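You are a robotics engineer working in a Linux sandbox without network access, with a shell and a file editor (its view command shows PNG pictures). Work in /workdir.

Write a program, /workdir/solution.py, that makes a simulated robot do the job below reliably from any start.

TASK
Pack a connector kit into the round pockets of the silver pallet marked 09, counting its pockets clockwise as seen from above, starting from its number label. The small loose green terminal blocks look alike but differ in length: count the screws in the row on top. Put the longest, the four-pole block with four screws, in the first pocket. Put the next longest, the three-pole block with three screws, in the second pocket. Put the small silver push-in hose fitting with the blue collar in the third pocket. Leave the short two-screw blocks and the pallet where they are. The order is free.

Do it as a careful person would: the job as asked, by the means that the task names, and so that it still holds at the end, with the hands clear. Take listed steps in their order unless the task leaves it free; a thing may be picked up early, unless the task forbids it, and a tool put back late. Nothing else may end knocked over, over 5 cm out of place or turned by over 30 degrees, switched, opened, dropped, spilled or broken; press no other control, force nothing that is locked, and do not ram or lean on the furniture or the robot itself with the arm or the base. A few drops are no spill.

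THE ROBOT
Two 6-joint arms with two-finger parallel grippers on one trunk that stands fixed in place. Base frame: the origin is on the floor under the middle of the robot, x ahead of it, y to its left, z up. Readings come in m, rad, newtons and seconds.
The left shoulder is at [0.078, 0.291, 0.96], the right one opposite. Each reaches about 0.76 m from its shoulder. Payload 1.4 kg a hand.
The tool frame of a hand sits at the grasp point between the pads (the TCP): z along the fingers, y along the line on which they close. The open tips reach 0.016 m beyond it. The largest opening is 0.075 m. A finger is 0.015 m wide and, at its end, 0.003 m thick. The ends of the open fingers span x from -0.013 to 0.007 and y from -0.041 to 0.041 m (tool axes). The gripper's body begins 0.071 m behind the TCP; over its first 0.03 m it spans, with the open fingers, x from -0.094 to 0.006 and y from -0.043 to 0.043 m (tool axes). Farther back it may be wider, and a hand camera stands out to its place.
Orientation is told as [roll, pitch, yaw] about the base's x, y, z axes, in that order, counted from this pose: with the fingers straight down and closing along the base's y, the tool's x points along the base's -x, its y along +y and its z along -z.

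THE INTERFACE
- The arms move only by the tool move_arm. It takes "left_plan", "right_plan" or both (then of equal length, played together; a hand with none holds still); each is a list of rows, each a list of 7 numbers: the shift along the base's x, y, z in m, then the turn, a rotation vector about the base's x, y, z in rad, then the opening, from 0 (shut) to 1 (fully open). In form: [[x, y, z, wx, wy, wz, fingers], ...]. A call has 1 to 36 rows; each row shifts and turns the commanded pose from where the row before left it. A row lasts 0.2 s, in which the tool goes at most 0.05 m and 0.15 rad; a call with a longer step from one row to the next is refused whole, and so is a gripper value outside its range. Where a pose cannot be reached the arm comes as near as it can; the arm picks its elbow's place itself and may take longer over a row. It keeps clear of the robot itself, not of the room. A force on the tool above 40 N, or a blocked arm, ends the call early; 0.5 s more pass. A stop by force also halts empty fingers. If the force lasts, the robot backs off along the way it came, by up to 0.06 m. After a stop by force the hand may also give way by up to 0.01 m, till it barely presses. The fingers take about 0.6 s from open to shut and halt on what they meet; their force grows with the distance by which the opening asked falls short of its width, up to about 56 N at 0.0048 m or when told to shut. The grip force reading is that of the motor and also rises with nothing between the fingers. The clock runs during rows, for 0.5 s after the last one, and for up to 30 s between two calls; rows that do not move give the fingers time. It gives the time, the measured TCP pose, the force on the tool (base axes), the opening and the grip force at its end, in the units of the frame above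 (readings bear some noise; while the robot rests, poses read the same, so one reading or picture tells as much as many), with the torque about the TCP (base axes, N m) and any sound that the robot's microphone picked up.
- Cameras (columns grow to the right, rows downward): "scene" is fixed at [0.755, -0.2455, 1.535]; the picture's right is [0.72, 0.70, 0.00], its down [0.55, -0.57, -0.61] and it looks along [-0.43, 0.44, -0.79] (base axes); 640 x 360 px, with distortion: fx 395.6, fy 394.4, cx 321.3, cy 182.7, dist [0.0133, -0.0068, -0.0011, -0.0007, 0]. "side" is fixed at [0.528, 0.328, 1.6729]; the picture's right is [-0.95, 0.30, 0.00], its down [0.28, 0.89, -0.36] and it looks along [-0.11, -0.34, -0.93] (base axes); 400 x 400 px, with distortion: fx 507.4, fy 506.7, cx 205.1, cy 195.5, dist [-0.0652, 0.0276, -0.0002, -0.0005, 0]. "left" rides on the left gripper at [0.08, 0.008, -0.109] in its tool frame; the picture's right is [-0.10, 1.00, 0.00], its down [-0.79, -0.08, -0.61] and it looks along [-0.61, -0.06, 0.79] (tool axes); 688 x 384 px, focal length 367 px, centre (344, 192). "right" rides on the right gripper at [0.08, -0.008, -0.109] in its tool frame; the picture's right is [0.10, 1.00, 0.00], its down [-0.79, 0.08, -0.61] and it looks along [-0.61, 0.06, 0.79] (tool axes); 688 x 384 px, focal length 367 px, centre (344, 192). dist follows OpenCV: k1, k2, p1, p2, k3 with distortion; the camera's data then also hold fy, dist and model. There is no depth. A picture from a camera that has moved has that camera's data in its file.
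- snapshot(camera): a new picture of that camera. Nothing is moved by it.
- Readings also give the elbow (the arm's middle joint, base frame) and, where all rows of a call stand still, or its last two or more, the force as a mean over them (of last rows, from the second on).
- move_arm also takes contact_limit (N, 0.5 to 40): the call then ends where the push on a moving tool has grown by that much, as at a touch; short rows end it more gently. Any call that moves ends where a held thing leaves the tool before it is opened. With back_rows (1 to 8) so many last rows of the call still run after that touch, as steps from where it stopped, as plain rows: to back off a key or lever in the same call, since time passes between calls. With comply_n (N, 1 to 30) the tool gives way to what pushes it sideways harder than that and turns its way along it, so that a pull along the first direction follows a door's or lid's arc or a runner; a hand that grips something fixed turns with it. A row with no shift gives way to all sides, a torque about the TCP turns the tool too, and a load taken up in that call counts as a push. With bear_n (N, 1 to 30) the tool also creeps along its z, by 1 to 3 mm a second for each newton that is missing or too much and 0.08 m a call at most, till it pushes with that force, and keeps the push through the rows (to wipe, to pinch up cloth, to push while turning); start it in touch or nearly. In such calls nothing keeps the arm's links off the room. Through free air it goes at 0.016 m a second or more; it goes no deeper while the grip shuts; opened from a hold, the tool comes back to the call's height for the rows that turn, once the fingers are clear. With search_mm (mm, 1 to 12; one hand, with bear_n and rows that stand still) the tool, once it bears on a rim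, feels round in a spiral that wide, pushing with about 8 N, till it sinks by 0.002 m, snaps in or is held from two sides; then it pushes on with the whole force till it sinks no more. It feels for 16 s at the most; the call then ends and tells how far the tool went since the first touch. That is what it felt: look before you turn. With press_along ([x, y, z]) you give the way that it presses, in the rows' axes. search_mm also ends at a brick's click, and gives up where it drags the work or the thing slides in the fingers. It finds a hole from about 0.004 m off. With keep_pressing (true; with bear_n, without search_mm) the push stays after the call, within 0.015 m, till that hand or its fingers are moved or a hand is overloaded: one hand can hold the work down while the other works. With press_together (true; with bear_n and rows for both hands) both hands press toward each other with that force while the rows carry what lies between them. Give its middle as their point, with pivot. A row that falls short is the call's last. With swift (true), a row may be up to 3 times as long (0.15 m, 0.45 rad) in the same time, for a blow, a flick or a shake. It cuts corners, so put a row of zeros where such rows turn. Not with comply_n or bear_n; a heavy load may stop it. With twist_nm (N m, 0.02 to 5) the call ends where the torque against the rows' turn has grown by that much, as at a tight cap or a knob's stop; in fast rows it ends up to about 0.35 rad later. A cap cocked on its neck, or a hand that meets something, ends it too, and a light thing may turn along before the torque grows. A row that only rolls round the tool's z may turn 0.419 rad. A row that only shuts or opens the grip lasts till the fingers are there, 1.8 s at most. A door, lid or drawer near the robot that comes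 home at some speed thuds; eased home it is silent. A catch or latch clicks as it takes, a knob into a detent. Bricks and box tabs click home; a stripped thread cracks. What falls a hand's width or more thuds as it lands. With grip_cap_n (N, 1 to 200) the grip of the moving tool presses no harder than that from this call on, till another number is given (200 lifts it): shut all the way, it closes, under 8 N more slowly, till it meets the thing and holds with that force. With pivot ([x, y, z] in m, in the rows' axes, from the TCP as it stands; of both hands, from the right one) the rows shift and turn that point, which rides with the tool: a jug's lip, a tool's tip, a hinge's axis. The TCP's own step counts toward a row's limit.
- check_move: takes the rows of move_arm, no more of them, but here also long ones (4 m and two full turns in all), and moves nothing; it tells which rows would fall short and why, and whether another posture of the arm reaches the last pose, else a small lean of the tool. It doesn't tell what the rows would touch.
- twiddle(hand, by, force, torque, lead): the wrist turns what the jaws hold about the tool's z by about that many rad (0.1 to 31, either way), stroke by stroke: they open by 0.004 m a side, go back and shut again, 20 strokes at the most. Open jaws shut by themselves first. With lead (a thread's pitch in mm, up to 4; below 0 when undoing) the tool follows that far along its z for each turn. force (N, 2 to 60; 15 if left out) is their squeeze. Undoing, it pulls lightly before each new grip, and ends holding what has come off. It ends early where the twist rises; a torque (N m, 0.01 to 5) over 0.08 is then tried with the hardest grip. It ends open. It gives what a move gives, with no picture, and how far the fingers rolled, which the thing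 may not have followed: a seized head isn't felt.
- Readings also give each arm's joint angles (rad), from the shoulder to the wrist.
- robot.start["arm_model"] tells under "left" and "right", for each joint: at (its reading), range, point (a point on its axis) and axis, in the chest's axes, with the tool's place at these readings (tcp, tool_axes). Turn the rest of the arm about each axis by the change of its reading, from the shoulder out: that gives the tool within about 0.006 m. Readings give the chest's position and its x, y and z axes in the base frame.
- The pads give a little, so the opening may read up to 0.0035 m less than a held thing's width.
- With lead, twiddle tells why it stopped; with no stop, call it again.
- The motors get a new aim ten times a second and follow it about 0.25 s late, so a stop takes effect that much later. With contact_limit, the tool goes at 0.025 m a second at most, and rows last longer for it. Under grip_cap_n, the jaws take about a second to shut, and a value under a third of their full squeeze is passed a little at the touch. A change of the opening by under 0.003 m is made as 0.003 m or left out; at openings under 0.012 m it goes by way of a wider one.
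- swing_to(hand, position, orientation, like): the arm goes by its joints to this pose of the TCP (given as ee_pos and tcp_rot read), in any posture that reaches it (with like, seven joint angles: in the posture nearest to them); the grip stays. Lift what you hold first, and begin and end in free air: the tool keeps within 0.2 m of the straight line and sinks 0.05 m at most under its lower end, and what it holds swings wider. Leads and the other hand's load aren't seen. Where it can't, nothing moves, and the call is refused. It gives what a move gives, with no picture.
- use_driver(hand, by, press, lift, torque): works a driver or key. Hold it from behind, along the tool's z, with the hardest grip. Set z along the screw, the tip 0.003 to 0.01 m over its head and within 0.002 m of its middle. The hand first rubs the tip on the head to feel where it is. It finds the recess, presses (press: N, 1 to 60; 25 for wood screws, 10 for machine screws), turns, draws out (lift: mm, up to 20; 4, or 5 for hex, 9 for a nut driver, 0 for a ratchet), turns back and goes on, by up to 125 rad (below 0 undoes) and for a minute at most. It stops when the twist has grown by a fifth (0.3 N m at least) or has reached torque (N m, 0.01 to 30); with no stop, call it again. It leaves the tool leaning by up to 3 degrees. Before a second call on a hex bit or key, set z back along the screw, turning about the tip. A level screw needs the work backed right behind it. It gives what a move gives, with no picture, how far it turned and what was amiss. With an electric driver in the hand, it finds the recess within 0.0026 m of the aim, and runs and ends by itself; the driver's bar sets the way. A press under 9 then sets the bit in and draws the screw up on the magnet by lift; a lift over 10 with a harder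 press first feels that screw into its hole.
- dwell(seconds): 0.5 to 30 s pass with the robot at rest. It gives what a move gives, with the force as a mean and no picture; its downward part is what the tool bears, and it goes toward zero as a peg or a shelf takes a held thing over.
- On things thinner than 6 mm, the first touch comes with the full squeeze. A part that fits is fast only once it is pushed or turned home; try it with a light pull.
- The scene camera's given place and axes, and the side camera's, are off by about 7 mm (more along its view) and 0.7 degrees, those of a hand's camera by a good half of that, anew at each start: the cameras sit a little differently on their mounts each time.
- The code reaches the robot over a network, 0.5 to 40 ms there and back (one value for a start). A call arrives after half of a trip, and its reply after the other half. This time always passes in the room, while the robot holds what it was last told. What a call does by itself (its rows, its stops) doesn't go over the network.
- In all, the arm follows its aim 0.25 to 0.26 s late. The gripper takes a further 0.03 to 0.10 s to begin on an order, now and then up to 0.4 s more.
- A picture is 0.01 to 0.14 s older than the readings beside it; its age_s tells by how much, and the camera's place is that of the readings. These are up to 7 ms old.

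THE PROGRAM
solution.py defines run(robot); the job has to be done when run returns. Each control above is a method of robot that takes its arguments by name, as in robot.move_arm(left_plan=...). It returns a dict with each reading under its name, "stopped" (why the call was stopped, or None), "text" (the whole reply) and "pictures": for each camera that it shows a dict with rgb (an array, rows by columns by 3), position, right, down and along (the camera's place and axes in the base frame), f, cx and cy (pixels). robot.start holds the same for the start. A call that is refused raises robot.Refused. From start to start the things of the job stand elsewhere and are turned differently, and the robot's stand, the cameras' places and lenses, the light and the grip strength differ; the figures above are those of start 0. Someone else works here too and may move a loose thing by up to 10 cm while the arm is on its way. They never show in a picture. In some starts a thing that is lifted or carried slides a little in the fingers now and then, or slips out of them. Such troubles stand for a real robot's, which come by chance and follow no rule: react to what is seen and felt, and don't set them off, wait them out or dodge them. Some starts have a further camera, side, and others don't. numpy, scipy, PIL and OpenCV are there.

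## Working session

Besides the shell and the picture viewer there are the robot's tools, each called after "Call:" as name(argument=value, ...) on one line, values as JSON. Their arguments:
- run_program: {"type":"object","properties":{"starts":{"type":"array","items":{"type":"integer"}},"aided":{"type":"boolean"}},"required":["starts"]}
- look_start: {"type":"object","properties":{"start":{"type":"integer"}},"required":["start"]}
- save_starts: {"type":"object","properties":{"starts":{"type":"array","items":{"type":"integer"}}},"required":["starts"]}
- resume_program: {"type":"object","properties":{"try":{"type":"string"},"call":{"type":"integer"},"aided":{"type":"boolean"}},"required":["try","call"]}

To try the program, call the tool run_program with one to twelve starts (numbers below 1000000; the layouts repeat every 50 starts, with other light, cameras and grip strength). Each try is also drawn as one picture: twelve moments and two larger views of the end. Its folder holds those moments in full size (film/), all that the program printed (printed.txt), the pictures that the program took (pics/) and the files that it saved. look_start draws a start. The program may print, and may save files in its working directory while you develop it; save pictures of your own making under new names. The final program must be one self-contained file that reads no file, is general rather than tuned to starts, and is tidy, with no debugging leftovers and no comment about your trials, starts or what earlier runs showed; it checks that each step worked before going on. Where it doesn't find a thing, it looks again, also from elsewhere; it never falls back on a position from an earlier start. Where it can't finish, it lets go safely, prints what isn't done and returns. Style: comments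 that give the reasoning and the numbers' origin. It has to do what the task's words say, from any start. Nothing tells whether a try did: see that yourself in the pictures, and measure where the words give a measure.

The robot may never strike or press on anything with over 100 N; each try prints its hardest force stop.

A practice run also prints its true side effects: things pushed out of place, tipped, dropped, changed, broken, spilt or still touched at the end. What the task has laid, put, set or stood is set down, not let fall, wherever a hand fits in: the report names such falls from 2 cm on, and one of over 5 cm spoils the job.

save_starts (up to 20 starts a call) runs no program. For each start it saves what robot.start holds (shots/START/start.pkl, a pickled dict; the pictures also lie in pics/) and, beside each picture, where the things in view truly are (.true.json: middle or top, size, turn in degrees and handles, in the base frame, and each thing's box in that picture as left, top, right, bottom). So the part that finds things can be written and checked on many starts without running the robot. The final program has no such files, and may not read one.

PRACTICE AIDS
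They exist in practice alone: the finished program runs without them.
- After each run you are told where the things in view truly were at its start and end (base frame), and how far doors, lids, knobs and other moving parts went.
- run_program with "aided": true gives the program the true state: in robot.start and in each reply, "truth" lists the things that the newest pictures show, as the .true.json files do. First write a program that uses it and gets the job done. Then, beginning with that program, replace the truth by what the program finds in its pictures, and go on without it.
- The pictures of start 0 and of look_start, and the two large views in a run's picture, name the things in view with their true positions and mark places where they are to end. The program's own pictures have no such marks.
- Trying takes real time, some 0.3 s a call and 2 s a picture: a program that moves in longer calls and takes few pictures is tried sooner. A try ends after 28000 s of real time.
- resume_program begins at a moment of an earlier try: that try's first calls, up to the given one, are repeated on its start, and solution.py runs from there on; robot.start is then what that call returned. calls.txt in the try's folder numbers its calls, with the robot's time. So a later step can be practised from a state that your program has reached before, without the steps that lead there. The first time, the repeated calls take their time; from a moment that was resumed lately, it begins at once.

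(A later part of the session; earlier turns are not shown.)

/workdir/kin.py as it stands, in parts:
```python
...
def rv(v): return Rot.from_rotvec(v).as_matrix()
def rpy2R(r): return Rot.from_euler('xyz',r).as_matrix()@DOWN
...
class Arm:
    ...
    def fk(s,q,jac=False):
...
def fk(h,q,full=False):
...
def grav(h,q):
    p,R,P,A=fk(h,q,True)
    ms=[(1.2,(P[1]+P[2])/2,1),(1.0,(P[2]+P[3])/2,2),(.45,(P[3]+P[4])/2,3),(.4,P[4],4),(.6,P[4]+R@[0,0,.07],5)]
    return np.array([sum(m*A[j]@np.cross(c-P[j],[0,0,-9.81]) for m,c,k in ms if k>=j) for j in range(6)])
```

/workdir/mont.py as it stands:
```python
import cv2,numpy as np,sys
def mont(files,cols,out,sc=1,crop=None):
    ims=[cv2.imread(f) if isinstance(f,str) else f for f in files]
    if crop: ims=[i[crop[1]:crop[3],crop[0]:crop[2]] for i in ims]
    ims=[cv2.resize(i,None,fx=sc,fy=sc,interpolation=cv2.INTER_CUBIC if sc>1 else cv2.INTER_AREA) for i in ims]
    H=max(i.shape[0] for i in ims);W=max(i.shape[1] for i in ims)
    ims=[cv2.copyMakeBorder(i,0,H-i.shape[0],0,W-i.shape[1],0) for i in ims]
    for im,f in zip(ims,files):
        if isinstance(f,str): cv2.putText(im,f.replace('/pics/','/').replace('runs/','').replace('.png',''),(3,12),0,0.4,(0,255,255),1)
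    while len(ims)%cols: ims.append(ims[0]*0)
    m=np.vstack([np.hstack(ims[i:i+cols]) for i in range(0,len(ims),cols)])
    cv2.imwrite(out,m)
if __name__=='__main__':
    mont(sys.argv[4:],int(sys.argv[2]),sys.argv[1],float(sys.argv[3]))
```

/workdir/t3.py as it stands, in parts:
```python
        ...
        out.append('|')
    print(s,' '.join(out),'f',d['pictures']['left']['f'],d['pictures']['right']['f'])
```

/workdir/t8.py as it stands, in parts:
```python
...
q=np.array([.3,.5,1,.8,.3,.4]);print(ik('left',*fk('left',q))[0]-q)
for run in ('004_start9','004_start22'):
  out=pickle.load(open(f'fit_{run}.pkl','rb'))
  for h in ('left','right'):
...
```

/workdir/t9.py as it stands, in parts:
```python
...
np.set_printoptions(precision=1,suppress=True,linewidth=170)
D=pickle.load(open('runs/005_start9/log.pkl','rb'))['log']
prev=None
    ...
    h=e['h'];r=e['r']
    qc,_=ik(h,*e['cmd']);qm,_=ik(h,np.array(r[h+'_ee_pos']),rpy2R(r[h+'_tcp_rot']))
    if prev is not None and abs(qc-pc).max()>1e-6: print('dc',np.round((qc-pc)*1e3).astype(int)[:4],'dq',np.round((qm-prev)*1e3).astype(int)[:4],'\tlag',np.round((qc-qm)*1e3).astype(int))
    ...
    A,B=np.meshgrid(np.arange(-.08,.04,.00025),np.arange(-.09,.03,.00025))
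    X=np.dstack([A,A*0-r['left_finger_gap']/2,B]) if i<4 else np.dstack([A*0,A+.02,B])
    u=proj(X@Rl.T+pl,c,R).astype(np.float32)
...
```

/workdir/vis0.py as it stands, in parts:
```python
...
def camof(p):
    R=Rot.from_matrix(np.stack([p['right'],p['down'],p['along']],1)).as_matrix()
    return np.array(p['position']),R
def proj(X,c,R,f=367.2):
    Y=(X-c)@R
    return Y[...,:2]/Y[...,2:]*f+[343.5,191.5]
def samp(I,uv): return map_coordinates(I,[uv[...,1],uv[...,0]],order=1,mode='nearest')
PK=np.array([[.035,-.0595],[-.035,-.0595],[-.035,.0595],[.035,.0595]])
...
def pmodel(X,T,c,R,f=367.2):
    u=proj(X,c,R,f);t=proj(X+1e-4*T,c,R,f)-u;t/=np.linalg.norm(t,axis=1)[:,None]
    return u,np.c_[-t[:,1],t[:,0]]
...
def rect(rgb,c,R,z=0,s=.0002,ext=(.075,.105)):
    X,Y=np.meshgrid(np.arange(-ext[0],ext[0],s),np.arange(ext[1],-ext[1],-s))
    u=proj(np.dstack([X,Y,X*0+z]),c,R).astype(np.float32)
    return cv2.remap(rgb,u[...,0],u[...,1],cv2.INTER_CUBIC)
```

```bash
cd /workdir; cat > t10.py <<'E'
from vis0 import *
import pickle
from mont import *
np.set_printoptions(precision=1,suppress=True,linewidth=170)
ZO=np.array([.0145,.011,.007,.002,-.003,-.008,-.014,-.02,-.027,-.034,-.041,-.048,-.055])
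T0=np.interp(-ZO,[-.0158,-.008,0,.013,.025,.04,.06],[.002,.004,.006,.009,.014,.02,.03])
ZI=np.array([.0145,.011,.007,.002,-.003,-.008,-.014,-.02,-.027])
B0=np.interp(-ZI,[-.0158,0,.035],[-.005,-.018,-.05])
def pts(s,gap):
    T=s[:13];Y=s[13:22];zt=s[22]
    out=np.c_[T*0+.0065,T,ZO];inn=np.c_[B0,Y,ZI]
    X=np.vstack([out[::-1],[[.0065,.001,zt]],inn]);Tn=np.gradient(X,axis=0)
    Tn[:13]=np.gradient(X[:13],axis=0);Tn[14:]=np.gradient(X[14:],axis=0);Tn[13]=[0,-1,0]
    X=X+[0,gap/2,0]
    return np.vstack([X,X*[1,-1,1]]),np.vstack([Tn,-Tn*[1,-1,1]])
s=np.r_[T0,B0*0,.0158]
data=[]
def add(h,r,p,key):
    c,R=camof(p);Re=rpy2R(r[h+'_tcp_rot'])
    data.append(dict(rgb=p['rgb'],c=Re.T@(c-r[h+'_ee_pos']),R=Re.T@R,gap=r[h+'_finger_gap'],key=key,h=h))
for k in range(40):
    d=pickle.load(open(f'shots/{k}/start.pkl','rb'))
    for h in ('left','right'): add(h,d,d['pictures'][h],(k,h))
for k in (0,3,14,21):
    for e in pickle.load(open(f'runs/006_start{k}/log.pkl','rb'))['log'][6:16]:
        if 'pics' in e and e['r']['right_finger_gap']<.07: add('right',e['r'],e['pics']['right'],(k,'right'))
def edges(G,u,n,rad):
    t=np.arange(-rad-.5,rad+.51,.25)
    pr=samp(G,u[:,None]+t[None,:,None]*n[:,None]); d=pr[:,4:]-pr[:,:-4];tt=t[2:-2]
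    k=d.argmax(1);return u+tt[k][:,None]*n,np.clip(d.max(1)/3,0,1)*(u[:,1]<335)
M={}
for it in range(6):
    for d in data:
        G=cv2.GaussianBlur(d['rgb'].astype(np.float32).mean(2),(0,0),.8);G=np.minimum(G,np.inf)
        X,Tn=pts(s,d['gap'])
        pose=lambda x:(d['c']+x[:3],rv(x[3:])@d['R'])
        if d['key'] not in M:
            L=np.log(cv2.GaussianBlur(G,(0,0),1.5)+5);gx=cv2.Sobel(L,-1,1,0)/8;gy=cv2.Sobel(L,-1,0,1)/8;m=np.hypot(gx,gy)+.03;gx=np.pad(gx/m,60);gy=np.pad(gy/m,60)
            best=None
            for da in np.arange(-.02,.021,.003):
                x=np.r_[d['R'][:,2]*da,0,0,0];u,n=pmodel(X,Tn,*pose(x));S=0
                for (a,b),k in zip(np.round(u).astype(int),n):
                    if 0<=a<688 and b<380: S=S+gx[b+25:b+96,a+25:a+96]*k[0]+gy[b+25:b+96,a+25:a+96]*k[1]
                j,i=np.unravel_index(S.argmax(),S.shape)
                if best is None or S.max()>best[0]: best=(S.max(),x-np.r_[(d['R'][:,0]*(i-35)+d['R'][:,1]*(j-35))*.125/367,0,0,0])
            M[d['key']]=best[1]
        x=M[d['key']]
        for rad in ((6,4,3) if it<2 else (2,)):
            u,n=pmodel(X,Tn,*pose(x));tg,w=edges(G,u,n,rad)
            if d['gap']>.07:
                x=least_squares(lambda x:np.r_[w*np.sum((proj(X,*pose(x))-tg)*n,1),x/np.r_[[.01]*3,[.007]*3]*(3 if it<2 else .7)],x,loss='soft_l1').x
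        M[d['key']]=x;d['obs']=(tg,n,w)
    A=np.array(list(M.values()));mean=A.mean(0)
    print('mean',mean*1e3,'sd',A.std(0)*1e3)
    for k in M: M[k]=M[k]-mean*[0,1,0,1,1,1]*0
    def res(s):
        return np.concatenate([d['obs'][2]*np.sum((proj(pts(s,d['gap'])[0],d['c']+M[d['key']][:3],rv(M[d['key']][3:])@d['R'])-d['obs'][0])*d['obs'][1],1) for d in data]+[[(s[22]-.0158)*1e6,(s[13]-0)*3e4]])
    r=least_squares(res,s,loss='soft_l1',x_scale=.001);s=r.x;print(np.median(abs(r.fun)),s*1e3)
print(np.median(abs(r.fun[:-2].reshape(len(data),-1)),1)[80:].round(2))
ims=[]
for d in (data[0],data[11],data[81],data[-1]):
    im=d['rgb'][...,::-1].copy();u=proj(pts(s,d['gap'])[0],d['c']+M[d['key']][:3],rv(M[d['key']][3:])@d['R'])
    for p in u: cv2.circle(im,tuple(np.round(p).astype(int).tolist()),1,(0,0,255),-1)
    ims.append(im[110:])
mont(ims,2,'v/a.png')
print({k:v*1e3 for k,v in M.items() if k[0] in (9,22)})
pickle.dump((s,M),open('finger.pkl','wb'))
E
python3 t10.py
```

```text
mean [ 0.4 -0.2  2.6  0.  -1.4  0. ] sd [3.6 2.8 4.  2.1 1.3 0.7]
0.29761725636409725 [ 3.1  3.7  4.4  5.3  6.2  7.1  9.2 11.8 14.7 17.7 20.7 23.3 27.2 -0.2 -0.3 -0.3 -0.3 -0.1  0.2  0.6  0.9  1.1 15.8]
mean [ 0.3 -0.2  2.4 -0.  -1.   0.1] sd [3.6 2.8 4.1 2.9 1.5 0.8]
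0.25666772571593144 [ 3.   3.7  4.4  5.3  6.2  7.1  9.1 11.7 14.6 17.6 20.6 23.2 27.  -0.2 -0.2 -0.3 -0.3 -0.1  0.2  0.6  1.   1.4 15.8]
mean [ 0.5 -0.2  2.4  0.1 -3.6  0.4] sd [3.6 2.8 4.2 4.2 3.7 3.2]
0.22070556603754587 [ 2.9  3.6  4.3  5.2  6.1  7.   9.1 11.6 14.6 17.6 20.6 23.2 26.9 -0.1 -0.2 -0.3 -0.3 -0.1  0.3  0.7  1.1  1.5 15.8]
mean [ 0.6 -0.2  2.3  0.1 -5.   0.2] sd [3.6 2.8 4.2 4.4 3.8 3.1]
0.22934659782132644 [ 2.9  3.5  4.2  5.1  6.1  7.   9.  11.6 14.5 17.5 20.5 23.2 26.7 -0.1 -0.2 -0.2 -0.3 -0.   0.3  0.7  1.1  1.6 15.8]
mean [ 0.7 -0.2  2.3  0.  -6.1  0.2] sd [3.6 2.8 4.2 4.1 3.8 3.2]
0.22984648841836303 [ 2.8  3.5  4.2  5.1  6.   6.9  8.9 11.5 14.5 17.5 20.5 23.2 26.4 -0.1 -0.2 -0.2 -0.2  0.   0.3  0.7  1.1  1.6 15.8]
mean [ 0.8 -0.2  2.3  0.1 -7.2  0. ] sd [3.6 2.8 4.2 3.9 3.7 3. ]
0.22411964202032586 [ 2.8  3.4  4.2  5.1  6.   6.9  8.9 11.5 14.5 17.5 20.5 23.2 26.  -0.1 -0.2 -0.2 -0.2  0.   0.3  0.7  1.1  1.6 15.8]
[1.3 0.7 0.7 0.9 1.  1.  1.2 1.6 1.4 0.9 1.  1.9 1.9 1.8 1.3 1.3 1.  1.2 1.9 1.9 2. ]
{(9, 'left'): array([ 4.7, -0.4, -4.8, -0.9, -0.1,  0.8]), (9, 'right'): array([-1.7, -2.7, 14.5, -3.1, -8.1,  0.3]), (22, 'left'): array([ 0.7, -0.7,  3.3,  3.5, -8.4, -0.9]), (22, 'right'): array([  2.8,  -3.1,  -3. ,   1.6, -11.3,  -1.5])}
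```

View /workdir/v/a.png

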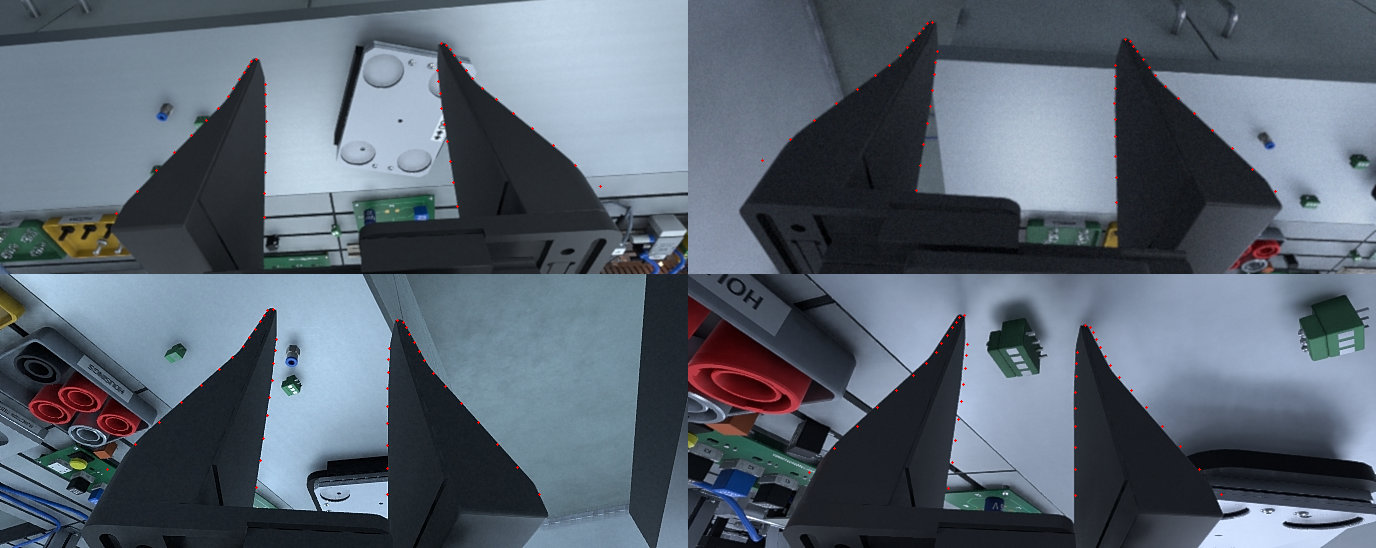

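```bash
cd /workdir; cat > t11.py <<'E'
exec(open('t10.py').read().split("M={}")[0])
s,M=pickle.load(open('finger.pkl','rb'))
L=pickle.load(open('runs/005_start9/log.pkl','rb'))['log']
for e in L:
    if 'left' in e.get('pics',{}): add('left',e['r'],e['pics']['left'],(9,'left'))
    if 'right' in e.get('pics',{}): add('right',e['r'],e['pics']['right'],(9,'right'))
L=pickle.load(open('runs/003_start0/log.pkl','rb'))
import re
for r,g in ((L[2],.0749),(L[5],.03),(L[6],0)):
    d=dict(data[1]);d['rgb']=r['pictures']['right']['rgb'];d['gap']=g;data.append(d)
for k in (0,3,14,21):
    for e in pickle.load(open(f'runs/006_start{k}/log.pkl','rb'))['log'][6:16]:
        if 'pics' in e and e['r']['right_finger_gap']>.07: add('right',e['r'],e['pics']['right'],(k,'right'))
for d in sorted(data[80:],key=lambda d:(d['key'],d['gap'])):
    G=cv2.GaussianBlur(d['rgb'].astype(np.float32).mean(2),(0,0),.8)
    x=M[d['key']];c,R=d['c']+x[:3],rv(x[3:])@d['R']
    X,Tn=pts(s,d['gap']);o=[]
    for sl in (slice(0,23),slice(23,46)):
        sh=np.zeros(3);use=np.r_[np.arange(23)>0]&((np.arange(23)<14)|(d['gap']>.01))
        for rad in (5,3,2):
            u,n=pmodel(X[sl]+sh,Tn[sl],c,R);tg,w=edges(G,u,n,rad)
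            sh=np.r_[0,least_squares(lambda v:use*w*np.sum((proj(X[sl]+[0,v[0],v[1]],c,R)-tg)*n,1),sh[1:],loss='soft_l1',x_scale=.001).x]
        o+=list(sh[1:]*1e3)
    print(d['key'],d['gap'],np.round(o,2).tolist())
E
python3 t11.py | awk 'NR%2==1 || /left/ || / 0 \[/ || /0.03 /'
```

```text
(0, 'right') 0 [-1.13, 0.19, 0.96, -0.44]
(0, 'right') 0.03 [-0.13, -0.03, 0.14, -0.21]
(0, 'right') 0.038 [-0.16, 0.29, 0.02, -0.91]
(0, 'right') 0.045 [0.45, -0.7, 0.61, -0.95]
(0, 'right') 0.045 [0.1, -0.85, 0.39, -1.24]
(0, 'right') 0.0749 [-0.05, -0.51, 0.55, -0.82]
(0, 'right') 0.0749 [0.2, -0.24, 0.48, -0.86]
(3, 'right') 0.0381 [-1.08, -2.34, -0.65, -2.2]
(3, 'right') 0.0381 [-0.57, -1.41, -0.33, -0.65]
(3, 'right') 0.0451 [-1.87, -2.94, -1.08, -3.55]
(3, 'right') 0.0751 [-0.44, -0.73, 0.14, -0.53]
(3, 'right') 0.0751 [-1.11, -1.54, -0.03, -1.26]
(9, 'left') 0.0 [-0.93, -0.42, 0.95, -0.21]
(9, 'left') 0.0301 [-0.58, -0.25, -0.75, 0.34]
(9, 'left') 0.075 [-0.11, -0.06, 0.15, -0.38]
(9, 'right') 0.075 [-1.05, -1.26, 0.47, -1.02]
(9, 'right') 0.075 [-0.94, -1.22, 0.55, -1.1]
(9, 'right') 0.075 [-0.97, -1.21, 0.54, -1.19]
(14, 'right') 0.0382 [-0.11, -1.66, 0.43, -2.08]
(14, 'right') 0.045 [1.09, -1.37, 1.16, -1.42]
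(14, 'right') 0.0749 [0.97, -0.34, 1.2, 0.07]
(14, 'right') 0.0749 [0.3, -1.01, 0.65, -1.47]
(21, 'right') 0.0378 [-1.3, 0.85, -1.47, 0.78]
(21, 'right') 0.0449 [-0.92, -0.82, -0.71, -0.51]
(21, 'right') 0.0451 [-0.56, -0.48, -0.3, -0.32]
(21, 'right') 0.0748 [-0.83, 0.87, -1.21, 0.91]
(21, 'right') 0.075 [-0.6, 0.13, -0.49, 0.19]
```

```bash
cd /workdir; cat > t12.py <<'E'
src=open('t11.py').read().split("for d in sorted")
exec(src[0])
np.set_printoptions(precision=5)
NM={}
for h in ('left','right'):
    D=[d for d in data[:80] if d['h']==h]
    NM[h]=(np.mean([d['c'] for d in D],0),Rot.from_matrix([d['R'] for d in D]).mean().as_matrix())
    print(NM[h],np.std([d['c'] for d in D],0),np.std([Rot.from_matrix(d['R']@NM[h][1].T).as_rotvec() for d in D],0))
for d in data: d['c'],d['R']=NM[d['h']]
exec("for d in sorted"+src[1])
E
python3 t12.py | awk 'NR<8 || NR%2==1 || /left/ || / 0 \[/ || /0.03 /'
```

```text
(array([ 0.08017,  0.00789, -0.10999]), array([[-0.09748, -0.78704, -0.60916],
       [ 0.99524, -0.07711, -0.05964],
       [-0.00004, -0.61207,  0.7908 ]])) [0.00047 0.00044 0.00019] [0.0012  0.0012  0.00098]
(array([ 0.08014, -0.0078 , -0.1103 ]), array([[ 0.09759, -0.78698, -0.60921],
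       [ 0.99523,  0.07716,  0.05975],
       [-0.00002, -0.61213,  0.79076]])) [0.00076 0.00066 0.00025] [0.00095 0.00116 0.00113]
(0, 'right') 0 [-0.24, 0.25, 1.74, -0.39]
(0, 'right') 0.03 [0.84, -0.03, 0.95, 0.08]
(0, 'right') 0.038 [1.03, 0.6, 0.74, -0.02]
(0, 'right') 0.045 [1.03, 0.23, 0.82, 0.23]
(0, 'right') 0.045 [0.98, 0.12, 0.75, 0.14]
(0, 'right') 0.0749 [1.01, 0.5, 0.73, 0.19]
(0, 'right') 0.0749 [1.06, 0.58, 0.75, 0.25]
(3, 'right') 0.0381 [-0.73, -0.94, -0.78, -0.63]
(3, 'right') 0.0381 [-0.73, -1.08, -0.71, -0.37]
(3, 'right') 0.0451 [-0.77, -0.82, -0.74, -0.51]
(3, 'right') 0.0751 [-0.76, -0.52, -0.52, -0.3]
(3, 'right') 0.0751 [-0.78, -0.64, -0.64, -0.49]
(9, 'left') 0.0 [-1.25, -0.96, 0.67, -0.98]
(9, 'left') 0.0301 [-0.21, -1.0, -0.15, -0.49]
(9, 'left') 0.075 [-0.39, -0.38, 0.06, -0.64]
(9, 'right') 0.075 [-0.72, -0.7, -0.21, -0.65]
(9, 'right') 0.075 [-0.72, -0.73, -0.22, -0.7]
(9, 'right') 0.075 [-0.73, -0.76, -0.21, -0.71]
(14, 'right') 0.0382 [-0.16, -2.01, 0.52, -2.19]
(14, 'right') 0.045 [-0.05, -2.14, 0.42, -2.49]
(14, 'right') 0.0749 [-0.26, -2.07, 0.86, -2.24]
(14, 'right') 0.0749 [-0.35, -2.2, 0.77, -2.15]
(21, 'right') 0.0378 [0.76, 2.08, 0.13, 2.12]
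(21, 'right') 0.0449 [0.73, 1.62, 0.08, 1.89]
(21, 'right') 0.0451 [0.71, 1.64, 0.12, 1.77]
(21, 'right') 0.0748 [0.86, 1.99, -0.1, 2.08]
(21, 'right') 0.075 [0.8, 1.79, -0.04, 2.08]
```

```bash
cd /workdir; mkdir -p src; cat > src/a_geom.py <<'E'
import copy

import cv2
import numpy as np
from scipy.linalg import block_diag
from scipy.ndimage import map_coordinates
from scipy.spatial.transform import Rotation

# ------------------------------------------------------------------ the robot
# Lengths in m, angles in rad, base frame unless said otherwise.

HANDS = ("left", "right")
SIDE = {"left": 1.0, "right": -1.0}
UP = np.array([0.0, 0.0, 1.0])
DOWN = np.diag([-1.0, 1.0, -1.0])  # tool axes at roll = pitch = yaw = 0
FULL_GAP = 0.075

# Link sizes, read off robot.start["arm_model"]; both arms are alike.
SHOULDER_OUT, UPPER_ARM, WRIST_LINK = 0.020, 0.264, 0.074
FOREARM = np.array([-0.060, 0.0, 0.245])
WRIST_TO_TCP = np.array([0.044, 0.0, 0.1663])
FOREARM_LENGTH = np.linalg.norm(FOREARM)
STRAIGHT_ELBOW = np.arctan2(-FOREARM[0], FOREARM[2])
# Joint ranges less a margin for the servos' lag. The elbow stays 0.27 rad
# short of straight, where the arm could no longer correct its reach.
JOINT_LOW = np.array([-1.6, -1.3, STRAIGHT_ELBOW + 0.27, -1.45, -1.2, -1.95])
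JOINT_HIGH = np.array([1.6, 1.95, 2.75, 1.48, 1.2, 1.95])


def turn(vector):
    return cv2.Rodrigues(np.asarray(vector, float))[0]


def rotvec(matrix):
    return Rotation.from_matrix(matrix).as_rotvec()


def rot_y(angle):
    c, s = np.cos(angle), np.sin(angle)
    return np.array([[c, 0, s], [0, 1, 0], [-s, 0, c]])


def rot_z(angle):
    c, s = np.cos(angle), np.sin(angle)
    return np.array([[c, -s, 0], [s, c, 0], [0, 0, 1]])


def wrap(angle, period=2 * np.pi):
    return (angle + period / 2) % period - period / 2


def tool_axes(yaw, pitch):
    """Fingers closing level, leaning forward by pitch toward the heading yaw."""
    return rot_z(yaw) @ rot_y(-pitch) @ DOWN


def arm_root(hand):
    return np.array([0.06, 0.3 * SIDE[hand], 0.96])


def heading(hand, point):
    away = np.asarray(point)[:2] - arm_root(hand)[:2]
    return np.arctan2(away[1], away[0])


def reach(hand, point):
    return np.linalg.norm(np.asarray(point)[:2] - arm_root(hand)[:2])


def forward(hand, q):
    """TCP and tool axes for the angles base, shoulder, elbow, wrist pitch, yaw, roll."""
    base = rot_z(q[0])
    upper = base @ rot_y(q[1])
    lower = upper @ rot_y(q[2])
    wrist = lower @ rot_y(q[3])
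    axes = wrist @ turn([-q[4], 0, 0]) @ rot_z(q[5])
    point = (arm_root(hand) + SHOULDER_OUT * base[:, 0] + UPPER_ARM * upper[:, 2]
             + lower @ FOREARM + WRIST_LINK * wrist[:, 2] + axes @ WRIST_TO_TCP)
    return point, axes


def inverse(hand, point, axes):
    """Closed-form inverse of forward(). Beyond reach the elbow comes out straight."""
    wrist = point - axes @ WRIST_TO_TCP - arm_root(hand)
    base = np.arctan2(wrist[1], wrist[0])
    local = rot_z(-base) @ axes
    lean = np.arctan2(local[0, 2], local[2, 2]) % (2 * np.pi)
    out = np.hypot(wrist[0], wrist[1]) - SHOULDER_OUT - WRIST_LINK * np.sin(lean)
    up = wrist[2] - WRIST_LINK * np.cos(lean)
    cosine = (out**2 + up**2 - UPPER_ARM**2 - FOREARM_LENGTH**2) / (2 * UPPER_ARM * FOREARM_LENGTH)
    bend = np.arccos(np.clip(cosine, -1, 1))
    shoulder = np.arctan2(out, up) - np.arctan2(FOREARM_LENGTH * np.sin(bend),
                                                UPPER_ARM + FOREARM_LENGTH * np.cos(bend))
    elbow = bend + STRAIGHT_ELBOW
    yaw = np.arcsin(np.clip(local[1, 2], -1, 1))
    rest = (rot_y(lean) @ turn([-yaw, 0, 0])).T @ local
    return np.array([base, shoulder, elbow, lean - shoulder - elbow, yaw, np.arctan2(rest[1, 0], rest[0, 0])])


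def nominal_mount(hand):
    """The hand camera's place and axes (right, down, along) in the tool frame, as specified."""
    s = SIDE[hand]
    axes = [[-0.0975 * s, -0.7870, -0.6092], [0.9952, -0.0771 * s, -0.0597 * s], [0, -0.6121, 0.7908]]
    return np.array([0.080, 0.008 * s, -0.110]), Rotation.from_matrix(axes).as_matrix()


MOUNT = {hand: nominal_mount(hand) for hand in HANDS}
E
cat > t13.py <<'E'
import sys;sys.path.insert(0,'src')
from a_geom import *
import kin
q=np.array([.3,.5,1,.8,.3,.4]);print(inverse('left',*forward('left',q))-q,forward('left',q)[0]-kin.fk('left',q)[0])
# pallet geometry: joint fit over run 004, with the finger-derived mounts
from vis0 import *
import pickle
np.set_printoptions(precision=2,suppress=True,linewidth=170)
s,M=pickle.load(open('finger.pkl','rb'))
S=[]
for run in ('004_start9','004_start22'):
  out=pickle.load(open(f'fit_{run}.pkl','rb'))
  for h in ('left','right'):
    O=[o for o in out if o['h']==h];prev=None;pl=0
    for o in O:
        c,R=camof(o['e']['pics'][h]);Rt=R@MOUNT[h][1].T;o['q']=inverse(h,c-Rt@MOUNT[h][0],Rt)
        if prev is not None: pl=np.clip(pl+(o['q']-prev),-.0026,.0026)
        prev=o['q'];o['pl']=pl+np.zeros(6);o['g']=grav(h,o['q'])
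    S.append((h,[o for o in O[1:] if o['sc']>85]))
def res(x):
    g=x[:12];r=[g/np.r_[.0003,.0003,.002,1,.5,[.01]*3,[2]*4]]
    X=np.c_[np.repeat(PK+np.sign(PK)*g[:2],40,0),np.zeros(160)]+(.021+g[2])*N
    for k,(h,O) in enumerate(S):
        a=x[12+15*k:27+15*k];r.append(a/np.r_[[.04]*6,[.01]*3,[.007]*3,.001,.001,.01])
        for o in O:
            q=o['q']+a[:6]-o['pl']*np.r_[g[3],0,0,0,g[8],g[9]]+np.r_[0,g[5:8],0,0]*(o['g']-[0,7,4,.3,0,0])
            p,R=forward(h,q);c=p+R@(MOUNT[h][0]+a[6:9]);Rc=R@turn(a[9:12])@MOUNT[h][1]
            RP=rot_z(a[14])@o['RP'];tg,n,w=o['obs']
            r.append(w*(np.sum((proj(X,RP.T@(c-o['P']-[a[12],a[13],0]),RP.T@Rc)-tg)*n,1)+g[4]))
    return np.concatenate(r)
r=least_squares(res,np.zeros(72),loss='cauchy',f_scale=.6,x_scale=np.r_[[.001]*3,1,1,[.001]*3,[1]*4,[.001]*60],max_nfev=25);x=r.x
print(np.median(abs(r.fun[r.fun!=0])),'geom',x[:3]*1e3,'play',x[3],x[8:10],'bias',x[4],'sag',x[5:8]*1e3)
for k in range(4): print(x[12+15*k:27+15*k]*1e3,M[[(9,'left'),(9,'right'),(22,'left'),(22,'right')][k]][:3]*1e3)
# sharp top view of the pallet
ims=[]
for h,O in S:
    o=max(O,key=lambda o:o['c1'][2]/np.linalg.norm(o['c1'])+o['sc']/300)
    im=rect(o['e']['pics'][h]['rgb'],o['c1'],o['R1'],s=.0003)[...,::-1].copy()
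    for v in range(-7,8): im[:,250+int(v*100/3),2]=200
    for v in range(-10,11): im[350+int(v*100/3),:,2]=200
    ims.append(im)
cv2.imwrite('v/a.png',np.hstack(ims[:3]))
E
python3 t13.py
```

```text
[ 1.66533454e-16  1.11022302e-16 -6.66133815e-16  4.44089210e-16
 -1.66533454e-16  5.55111512e-17] [0.00000000e+00 1.11022302e-16 0.00000000e+00]
0.3660911864722167 geom [-0.19 -0.3   0.08] play 0.9780125289331489 [0.33 0.2 ] bias -0.6860832130843931 sag [ 0.14 -2.19  5.  ]
[  1.47   1.59   5.34  15.97   5.91 -22.77   3.04  -0.99  -7.7   -3.83  11.9   -0.31  -4.14   0.1   -3.77] [ 4.71 -0.38 -4.79]
[-15.2   11.74   4.57  53.44  10.67   3.77  -4.43  -1.26  11.49   3.6    7.15   0.2   -8.4    0.02 -14.12] [-1.67 -2.72 14.52]
[ -0.11  -0.86   4.68 -19.48   4.02  -7.44  -1.    -1.81   0.72  -2.87  -1.71  -0.11   4.58  -0.05   0.57] [ 0.73 -0.74  3.27]
[ -6.6    6.52   0.05 -20.22   9.68 -11.3    0.75  -2.43  -6.6    7.57  -1.94  -0.16   5.81   0.1   -2.11] [ 2.76 -3.07 -3.01]
```

View /workdir/v/a.png

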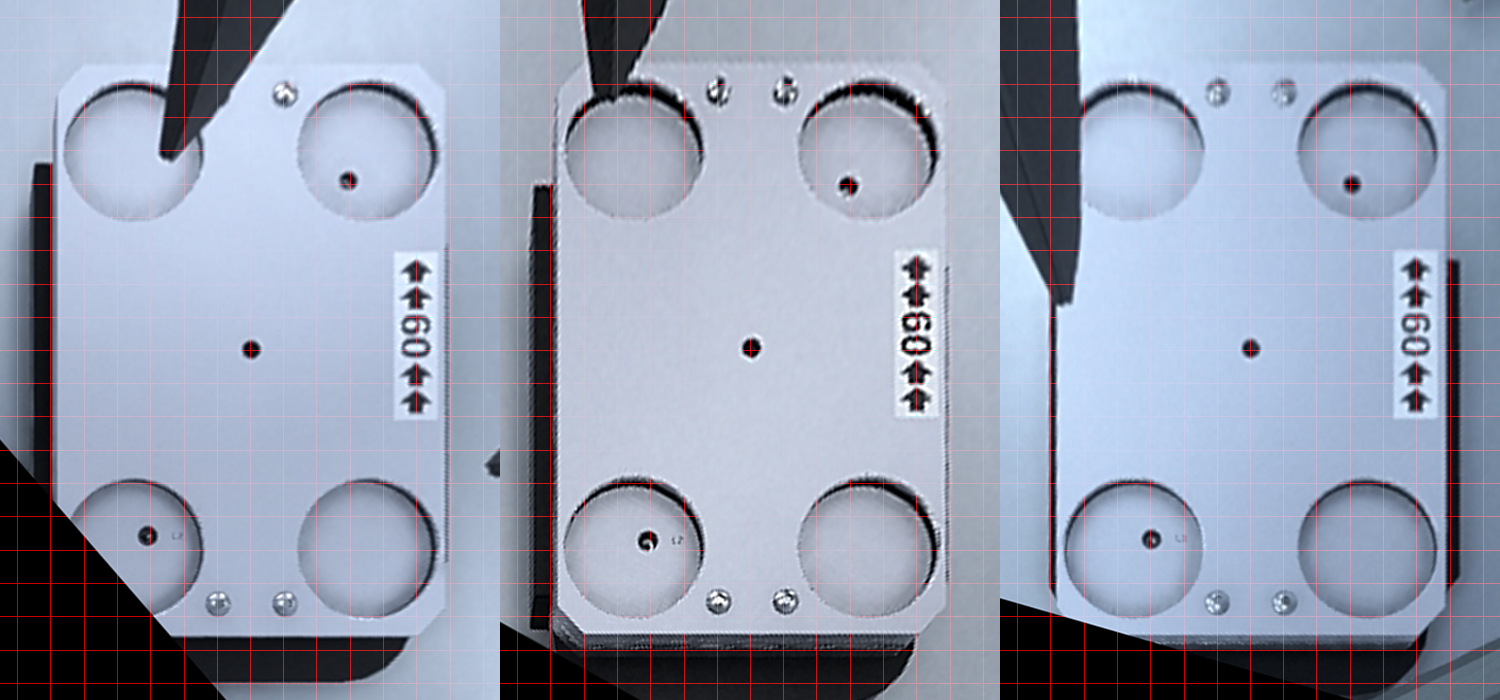

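```bash
cd /workdir && ls && cat src/a_geom.py && cat vis0.py && cat mont.py && nproc && free -g
```

```text
finger.pkl
fit_004_start22.pkl
fit_004_start9.pkl
kin.py
mont.py
o1.txt
o2.txt
pics
runs
shots
solution.py
src
start0
t1.py
t10.py
t11.py
t12.py
t13.py
t2.py
t3.py
t4.py
t5.py
t6.py
t7.py
t8.py
t9.py
v
vis0.py
import copy

import cv2
import numpy as np
from scipy.linalg import block_diag
from scipy.ndimage import map_coordinates
from scipy.spatial.transform import Rotation

# ------------------------------------------------------------------ the robot
# Lengths in m, angles in rad, base frame unless said otherwise.

HANDS = ("left", "right")
SIDE = {"left": 1.0, "right": -1.0}
UP = np.array([0.0, 0.0, 1.0])
DOWN = np.diag([-1.0, 1.0, -1.0])  # tool axes at roll = pitch = yaw = 0
FULL_GAP = 0.075

# Link sizes, read off robot.start["arm_model"]; both arms are alike.
SHOULDER_OUT, UPPER_ARM, WRIST_LINK = 0.020, 0.264, 0.074
FOREARM = np.array([-0.060, 0.0, 0.245])
WRIST_TO_TCP = np.array([0.044, 0.0, 0.1663])
FOREARM_LENGTH = np.linalg.norm(FOREARM)
STRAIGHT_ELBOW = np.arctan2(-FOREARM[0], FOREARM[2])
# Joint ranges less a margin for the servos' lag. The elbow stays 0.27 rad
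# short of straight, where the arm could no longer correct its reach.
JOINT_LOW = np.array([-1.6, -1.3, STRAIGHT_ELBOW + 0.27, -1.45, -1.2, -1.95])
JOINT_HIGH = np.array([1.6, 1.95, 2.75, 1.48, 1.2, 1.95])


def turn(vector):
    return cv2.Rodrigues(np.asarray(vector, float))[0]


def rotvec(matrix):
    return Rotation.from_matrix(matrix).as_rotvec()


def rot_y(angle):
    c, s = np.cos(angle), np.sin(angle)
    return np.array([[c, 0, s], [0, 1, 0], [-s, 0, c]])


def rot_z(angle):
    c, s = np.cos(angle), np.sin(angle)
    return np.array([[c, -s, 0], [s, c, 0], [0, 0, 1]])


def wrap(angle, period=2 * np.pi):
    return (angle + period / 2) % period - period / 2


def tool_axes(yaw, pitch):
    """Fingers closing level, leaning forward by pitch toward the heading yaw."""
    return rot_z(yaw) @ rot_y(-pitch) @ DOWN


def arm_root(hand):
    return np.array([0.06, 0.3 * SIDE[hand], 0.96])


def heading(hand, point):
    away = np.asarray(point)[:2] - arm_root(hand)[:2]
    return np.arctan2(away[1], away[0])


def reach(hand, point):
    return np.linalg.norm(np.asarray(point)[:2] - arm_root(hand)[:2])


def forward(hand, q):
    """TCP and tool axes for the angles base, shoulder, elbow, wrist pitch, yaw, roll."""
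    base = rot_z(q[0])
    upper = base @ rot_y(q[1])
    lower = upper @ rot_y(q[2])
    wrist = lower @ rot_y(q[3])
    axes = wrist @ turn([-q[4], 0, 0]) @ rot_z(q[5])
    point = (arm_root(hand) + SHOULDER_OUT * base[:, 0] + UPPER_ARM * upper[:, 2]
             + lower @ FOREARM + WRIST_LINK * wrist[:, 2] + axes @ WRIST_TO_TCP)
    return point, axes


def inverse(hand, point, axes):
    """Closed-form inverse of forward(). Beyond reach the elbow comes out straight."""
    wrist = point - axes @ WRIST_TO_TCP - arm_root(hand)
    base = np.arctan2(wrist[1], wrist[0])
    local = rot_z(-base) @ axes
    lean = np.arctan2(local[0, 2], local[2, 2]) % (2 * np.pi)
    out = np.hypot(wrist[0], wrist[1]) - SHOULDER_OUT - WRIST_LINK * np.sin(lean)
    up = wrist[2] - WRIST_LINK * np.cos(lean)
    cosine = (out**2 + up**2 - UPPER_ARM**2 - FOREARM_LENGTH**2) / (2 * UPPER_ARM * FOREARM_LENGTH)
    bend = np.arccos(np.clip(cosine, -1, 1))
    shoulder = np.arctan2(out, up) - np.arctan2(FOREARM_LENGTH * np.sin(bend),
                                                UPPER_ARM + FOREARM_LENGTH * np.cos(bend))
    elbow = bend + STRAIGHT_ELBOW
    yaw = np.arcsin(np.clip(local[1, 2], -1, 1))
    rest = (rot_y(lean) @ turn([-yaw, 0, 0])).T @ local
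    return np.array([base, shoulder, elbow, lean - shoulder - elbow, yaw, np.arctan2(rest[1, 0], rest[0, 0])])


def nominal_mount(hand):
    """The hand camera's place and axes (right, down, along) in the tool frame, as specified."""
    s = SIDE[hand]
    axes = [[-0.0975 * s, -0.7870, -0.6092], [0.9952, -0.0771 * s, -0.0597 * s], [0, -0.6121, 0.7908]]
    return np.array([0.080, 0.008 * s, -0.110]), Rotation.from_matrix(axes).as_matrix()


MOUNT = {hand: nominal_mount(hand) for hand in HANDS}
import numpy as np, cv2
from kin import *
from scipy.ndimage import map_coordinates
from scipy.optimize import least_squares
def camof(p):
    R=Rot.from_matrix(np.stack([p['right'],p['down'],p['along']],1)).as_matrix()
    return np.array(p['position']),R
def proj(X,c,R,f=367.2):
    Y=(X-c)@R
    return Y[...,:2]/Y[...,2:]*f+[343.5,191.5]
def samp(I,uv): return map_coordinates(I,[uv[...,1],uv[...,0]],order=1,mode='nearest')
PK=np.array([[.035,-.0595],[-.035,-.0595],[-.035,.0595],[.035,.0595]])
a=np.arange(40)*2*np.pi/40
N=np.tile(np.c_[np.cos(a),np.sin(a),0*a],(4,1))
RIM=np.c_[np.repeat(PK,40,0),np.zeros(160)]+.021*N
TAN=np.cross([0,0,1],N)
def pmodel(X,T,c,R,f=367.2):
    u=proj(X,c,R,f);t=proj(X+1e-4*T,c,R,f)-u;t/=np.linalg.norm(t,axis=1)[:,None]
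    return u,np.c_[-t[:,1],t[:,0]]
def fmask(rgb):
    g=cv2.GaussianBlur(rgb.astype(np.float32).mean(2),(0,0),1.5)
    return g
def fit(rgb,c,R,bad,f=367.2):
    """c,R camera in pallet frame"""
    g=np.log(rgb.astype(np.float32).mean(2)+8)
    G=cv2.GaussianBlur(g,(0,0),1.6);gx=cv2.Sobel(G,-1,1,0)/8;gy=cv2.Sobel(G,-1,0,1)/8
    m=np.hypot(gx,gy)+.02;gx=gx/m*~bad;gy=gy/m*~bad
    P=200
    gx=np.pad(gx,P);gy=np.pad(gy,P)
    cand=[]
    for dz in (-.02,-.01,0,.01,.02):
     for dd in (-.06,0,.06):
      for roll in (-.08,-.04,0,.04,.08):
        c1=c*(1+dd)+[0,0,dz];R1=R@rv([0,0,roll])
        u,n=pmodel(RIM,TAN,c1,R1,f)
        S=np.zeros((161,161),np.float32)
        for (x,y),k in zip(np.round(u).astype(int)[::2],n[::2]):
            if -110<x<688+110 and -110<y<384+110:
                S+=gx[y+P-80:y+P+81,x+P-80:x+P+81]*k[0]+gy[y+P-80:y+P+81,x+P-80:x+P+81]*k[1]
        j,i=np.unravel_index(S.argmax(),S.shape)
        cand.append((S.max(),c1,R1,u+[i-80,j-80]))
    cand.sort(key=lambda x:-x[0])
    G=cv2.GaussianBlur(g,(0,0),.7)
    best=None
    for s,c1,R1,u in cand[:4]:
        def pose(x): return c1+x[:3],rv(x[3:])@R1
        x=least_squares(lambda x:(proj(RIM,*pose(x),f)-u).ravel(),np.zeros(6)).x
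        for rad in (6,5,4,3,2,2):
            u,n=pmodel(RIM,TAN,*pose(x),f)
            t=np.arange(-rad-.5,rad+.51,.25)
            pr=samp(G,u[:,None]+t[None,:,None]*n[:,None]); d=pr[:,4:]-pr[:,:-4];tt=t[2:-2]
            k=(np.minimum(d,.1)+.1*d).argmax(1) if rad>3 else d.argmax(1)
            w=np.clip(d.max(1)/.05,0,1)*(samp(bad.astype(np.float32),u)<.01)*(u[:,0]>3)*(u[:,0]<684)*(u[:,1]>3)*(u[:,1]<380)
            tg=u+tt[k][:,None]*n
            r=least_squares(lambda x:w*np.sum((proj(RIM,*pose(x),f)-tg)*n,1),x,loss='cauchy',f_scale=rad/4);x=r.x
        sc=np.sum(w*(abs(r.fun)<.6))
        if best is None or sc>best[0]: best=(sc,*pose(x),np.sqrt(np.mean(np.minimum(r.fun[w>.5]**2,1))),(tg,n,w))
    return best
def rect(rgb,c,R,z=0,s=.0002,ext=(.075,.105)):
    X,Y=np.meshgrid(np.arange(-ext[0],ext[0],s),np.arange(ext[1],-ext[1],-s))
    u=proj(np.dstack([X,Y,X*0+z]),c,R).astype(np.float32)
    return cv2.remap(rgb,u[...,0],u[...,1],cv2.INTER_CUBIC)
import cv2,numpy as np,sys
def mont(files,cols,out,sc=1,crop=None):
    ims=[cv2.imread(f) if isinstance(f,str) else f for f in files]
    if crop: ims=[i[crop[1]:crop[3],crop[0]:crop[2]] for i in ims]
    ims=[cv2.resize(i,None,fx=sc,fy=sc,interpolation=cv2.INTER_CUBIC if sc>1 else cv2.INTER_AREA) for i in ims]
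    H=max(i.shape[0] for i in ims);W=max(i.shape[1] for i in ims)
    ims=[cv2.copyMakeBorder(i,0,H-i.shape[0],0,W-i.shape[1],0) for i in ims]
    for im,f in zip(ims,files):
        if isinstance(f,str): cv2.putText(im,f.replace('/pics/','/').replace('runs/','').replace('.png',''),(3,12),0,0.4,(0,255,255),1)
    while len(ims)%cols: ims.append(ims[0]*0)
    m=np.vstack([np.hstack(ims[i:i+cols]) for i in range(0,len(ims),cols)])
    cv2.imwrite(out,m)
if __name__=='__main__':
    mont(sys.argv[4:],int(sys.argv[2]),sys.argv[1],float(sys.argv[3]))
2
               total        used        free      shared  buff/cache   available
Mem:               3           0           3           0           0           3
Swap:              0           0           0
```

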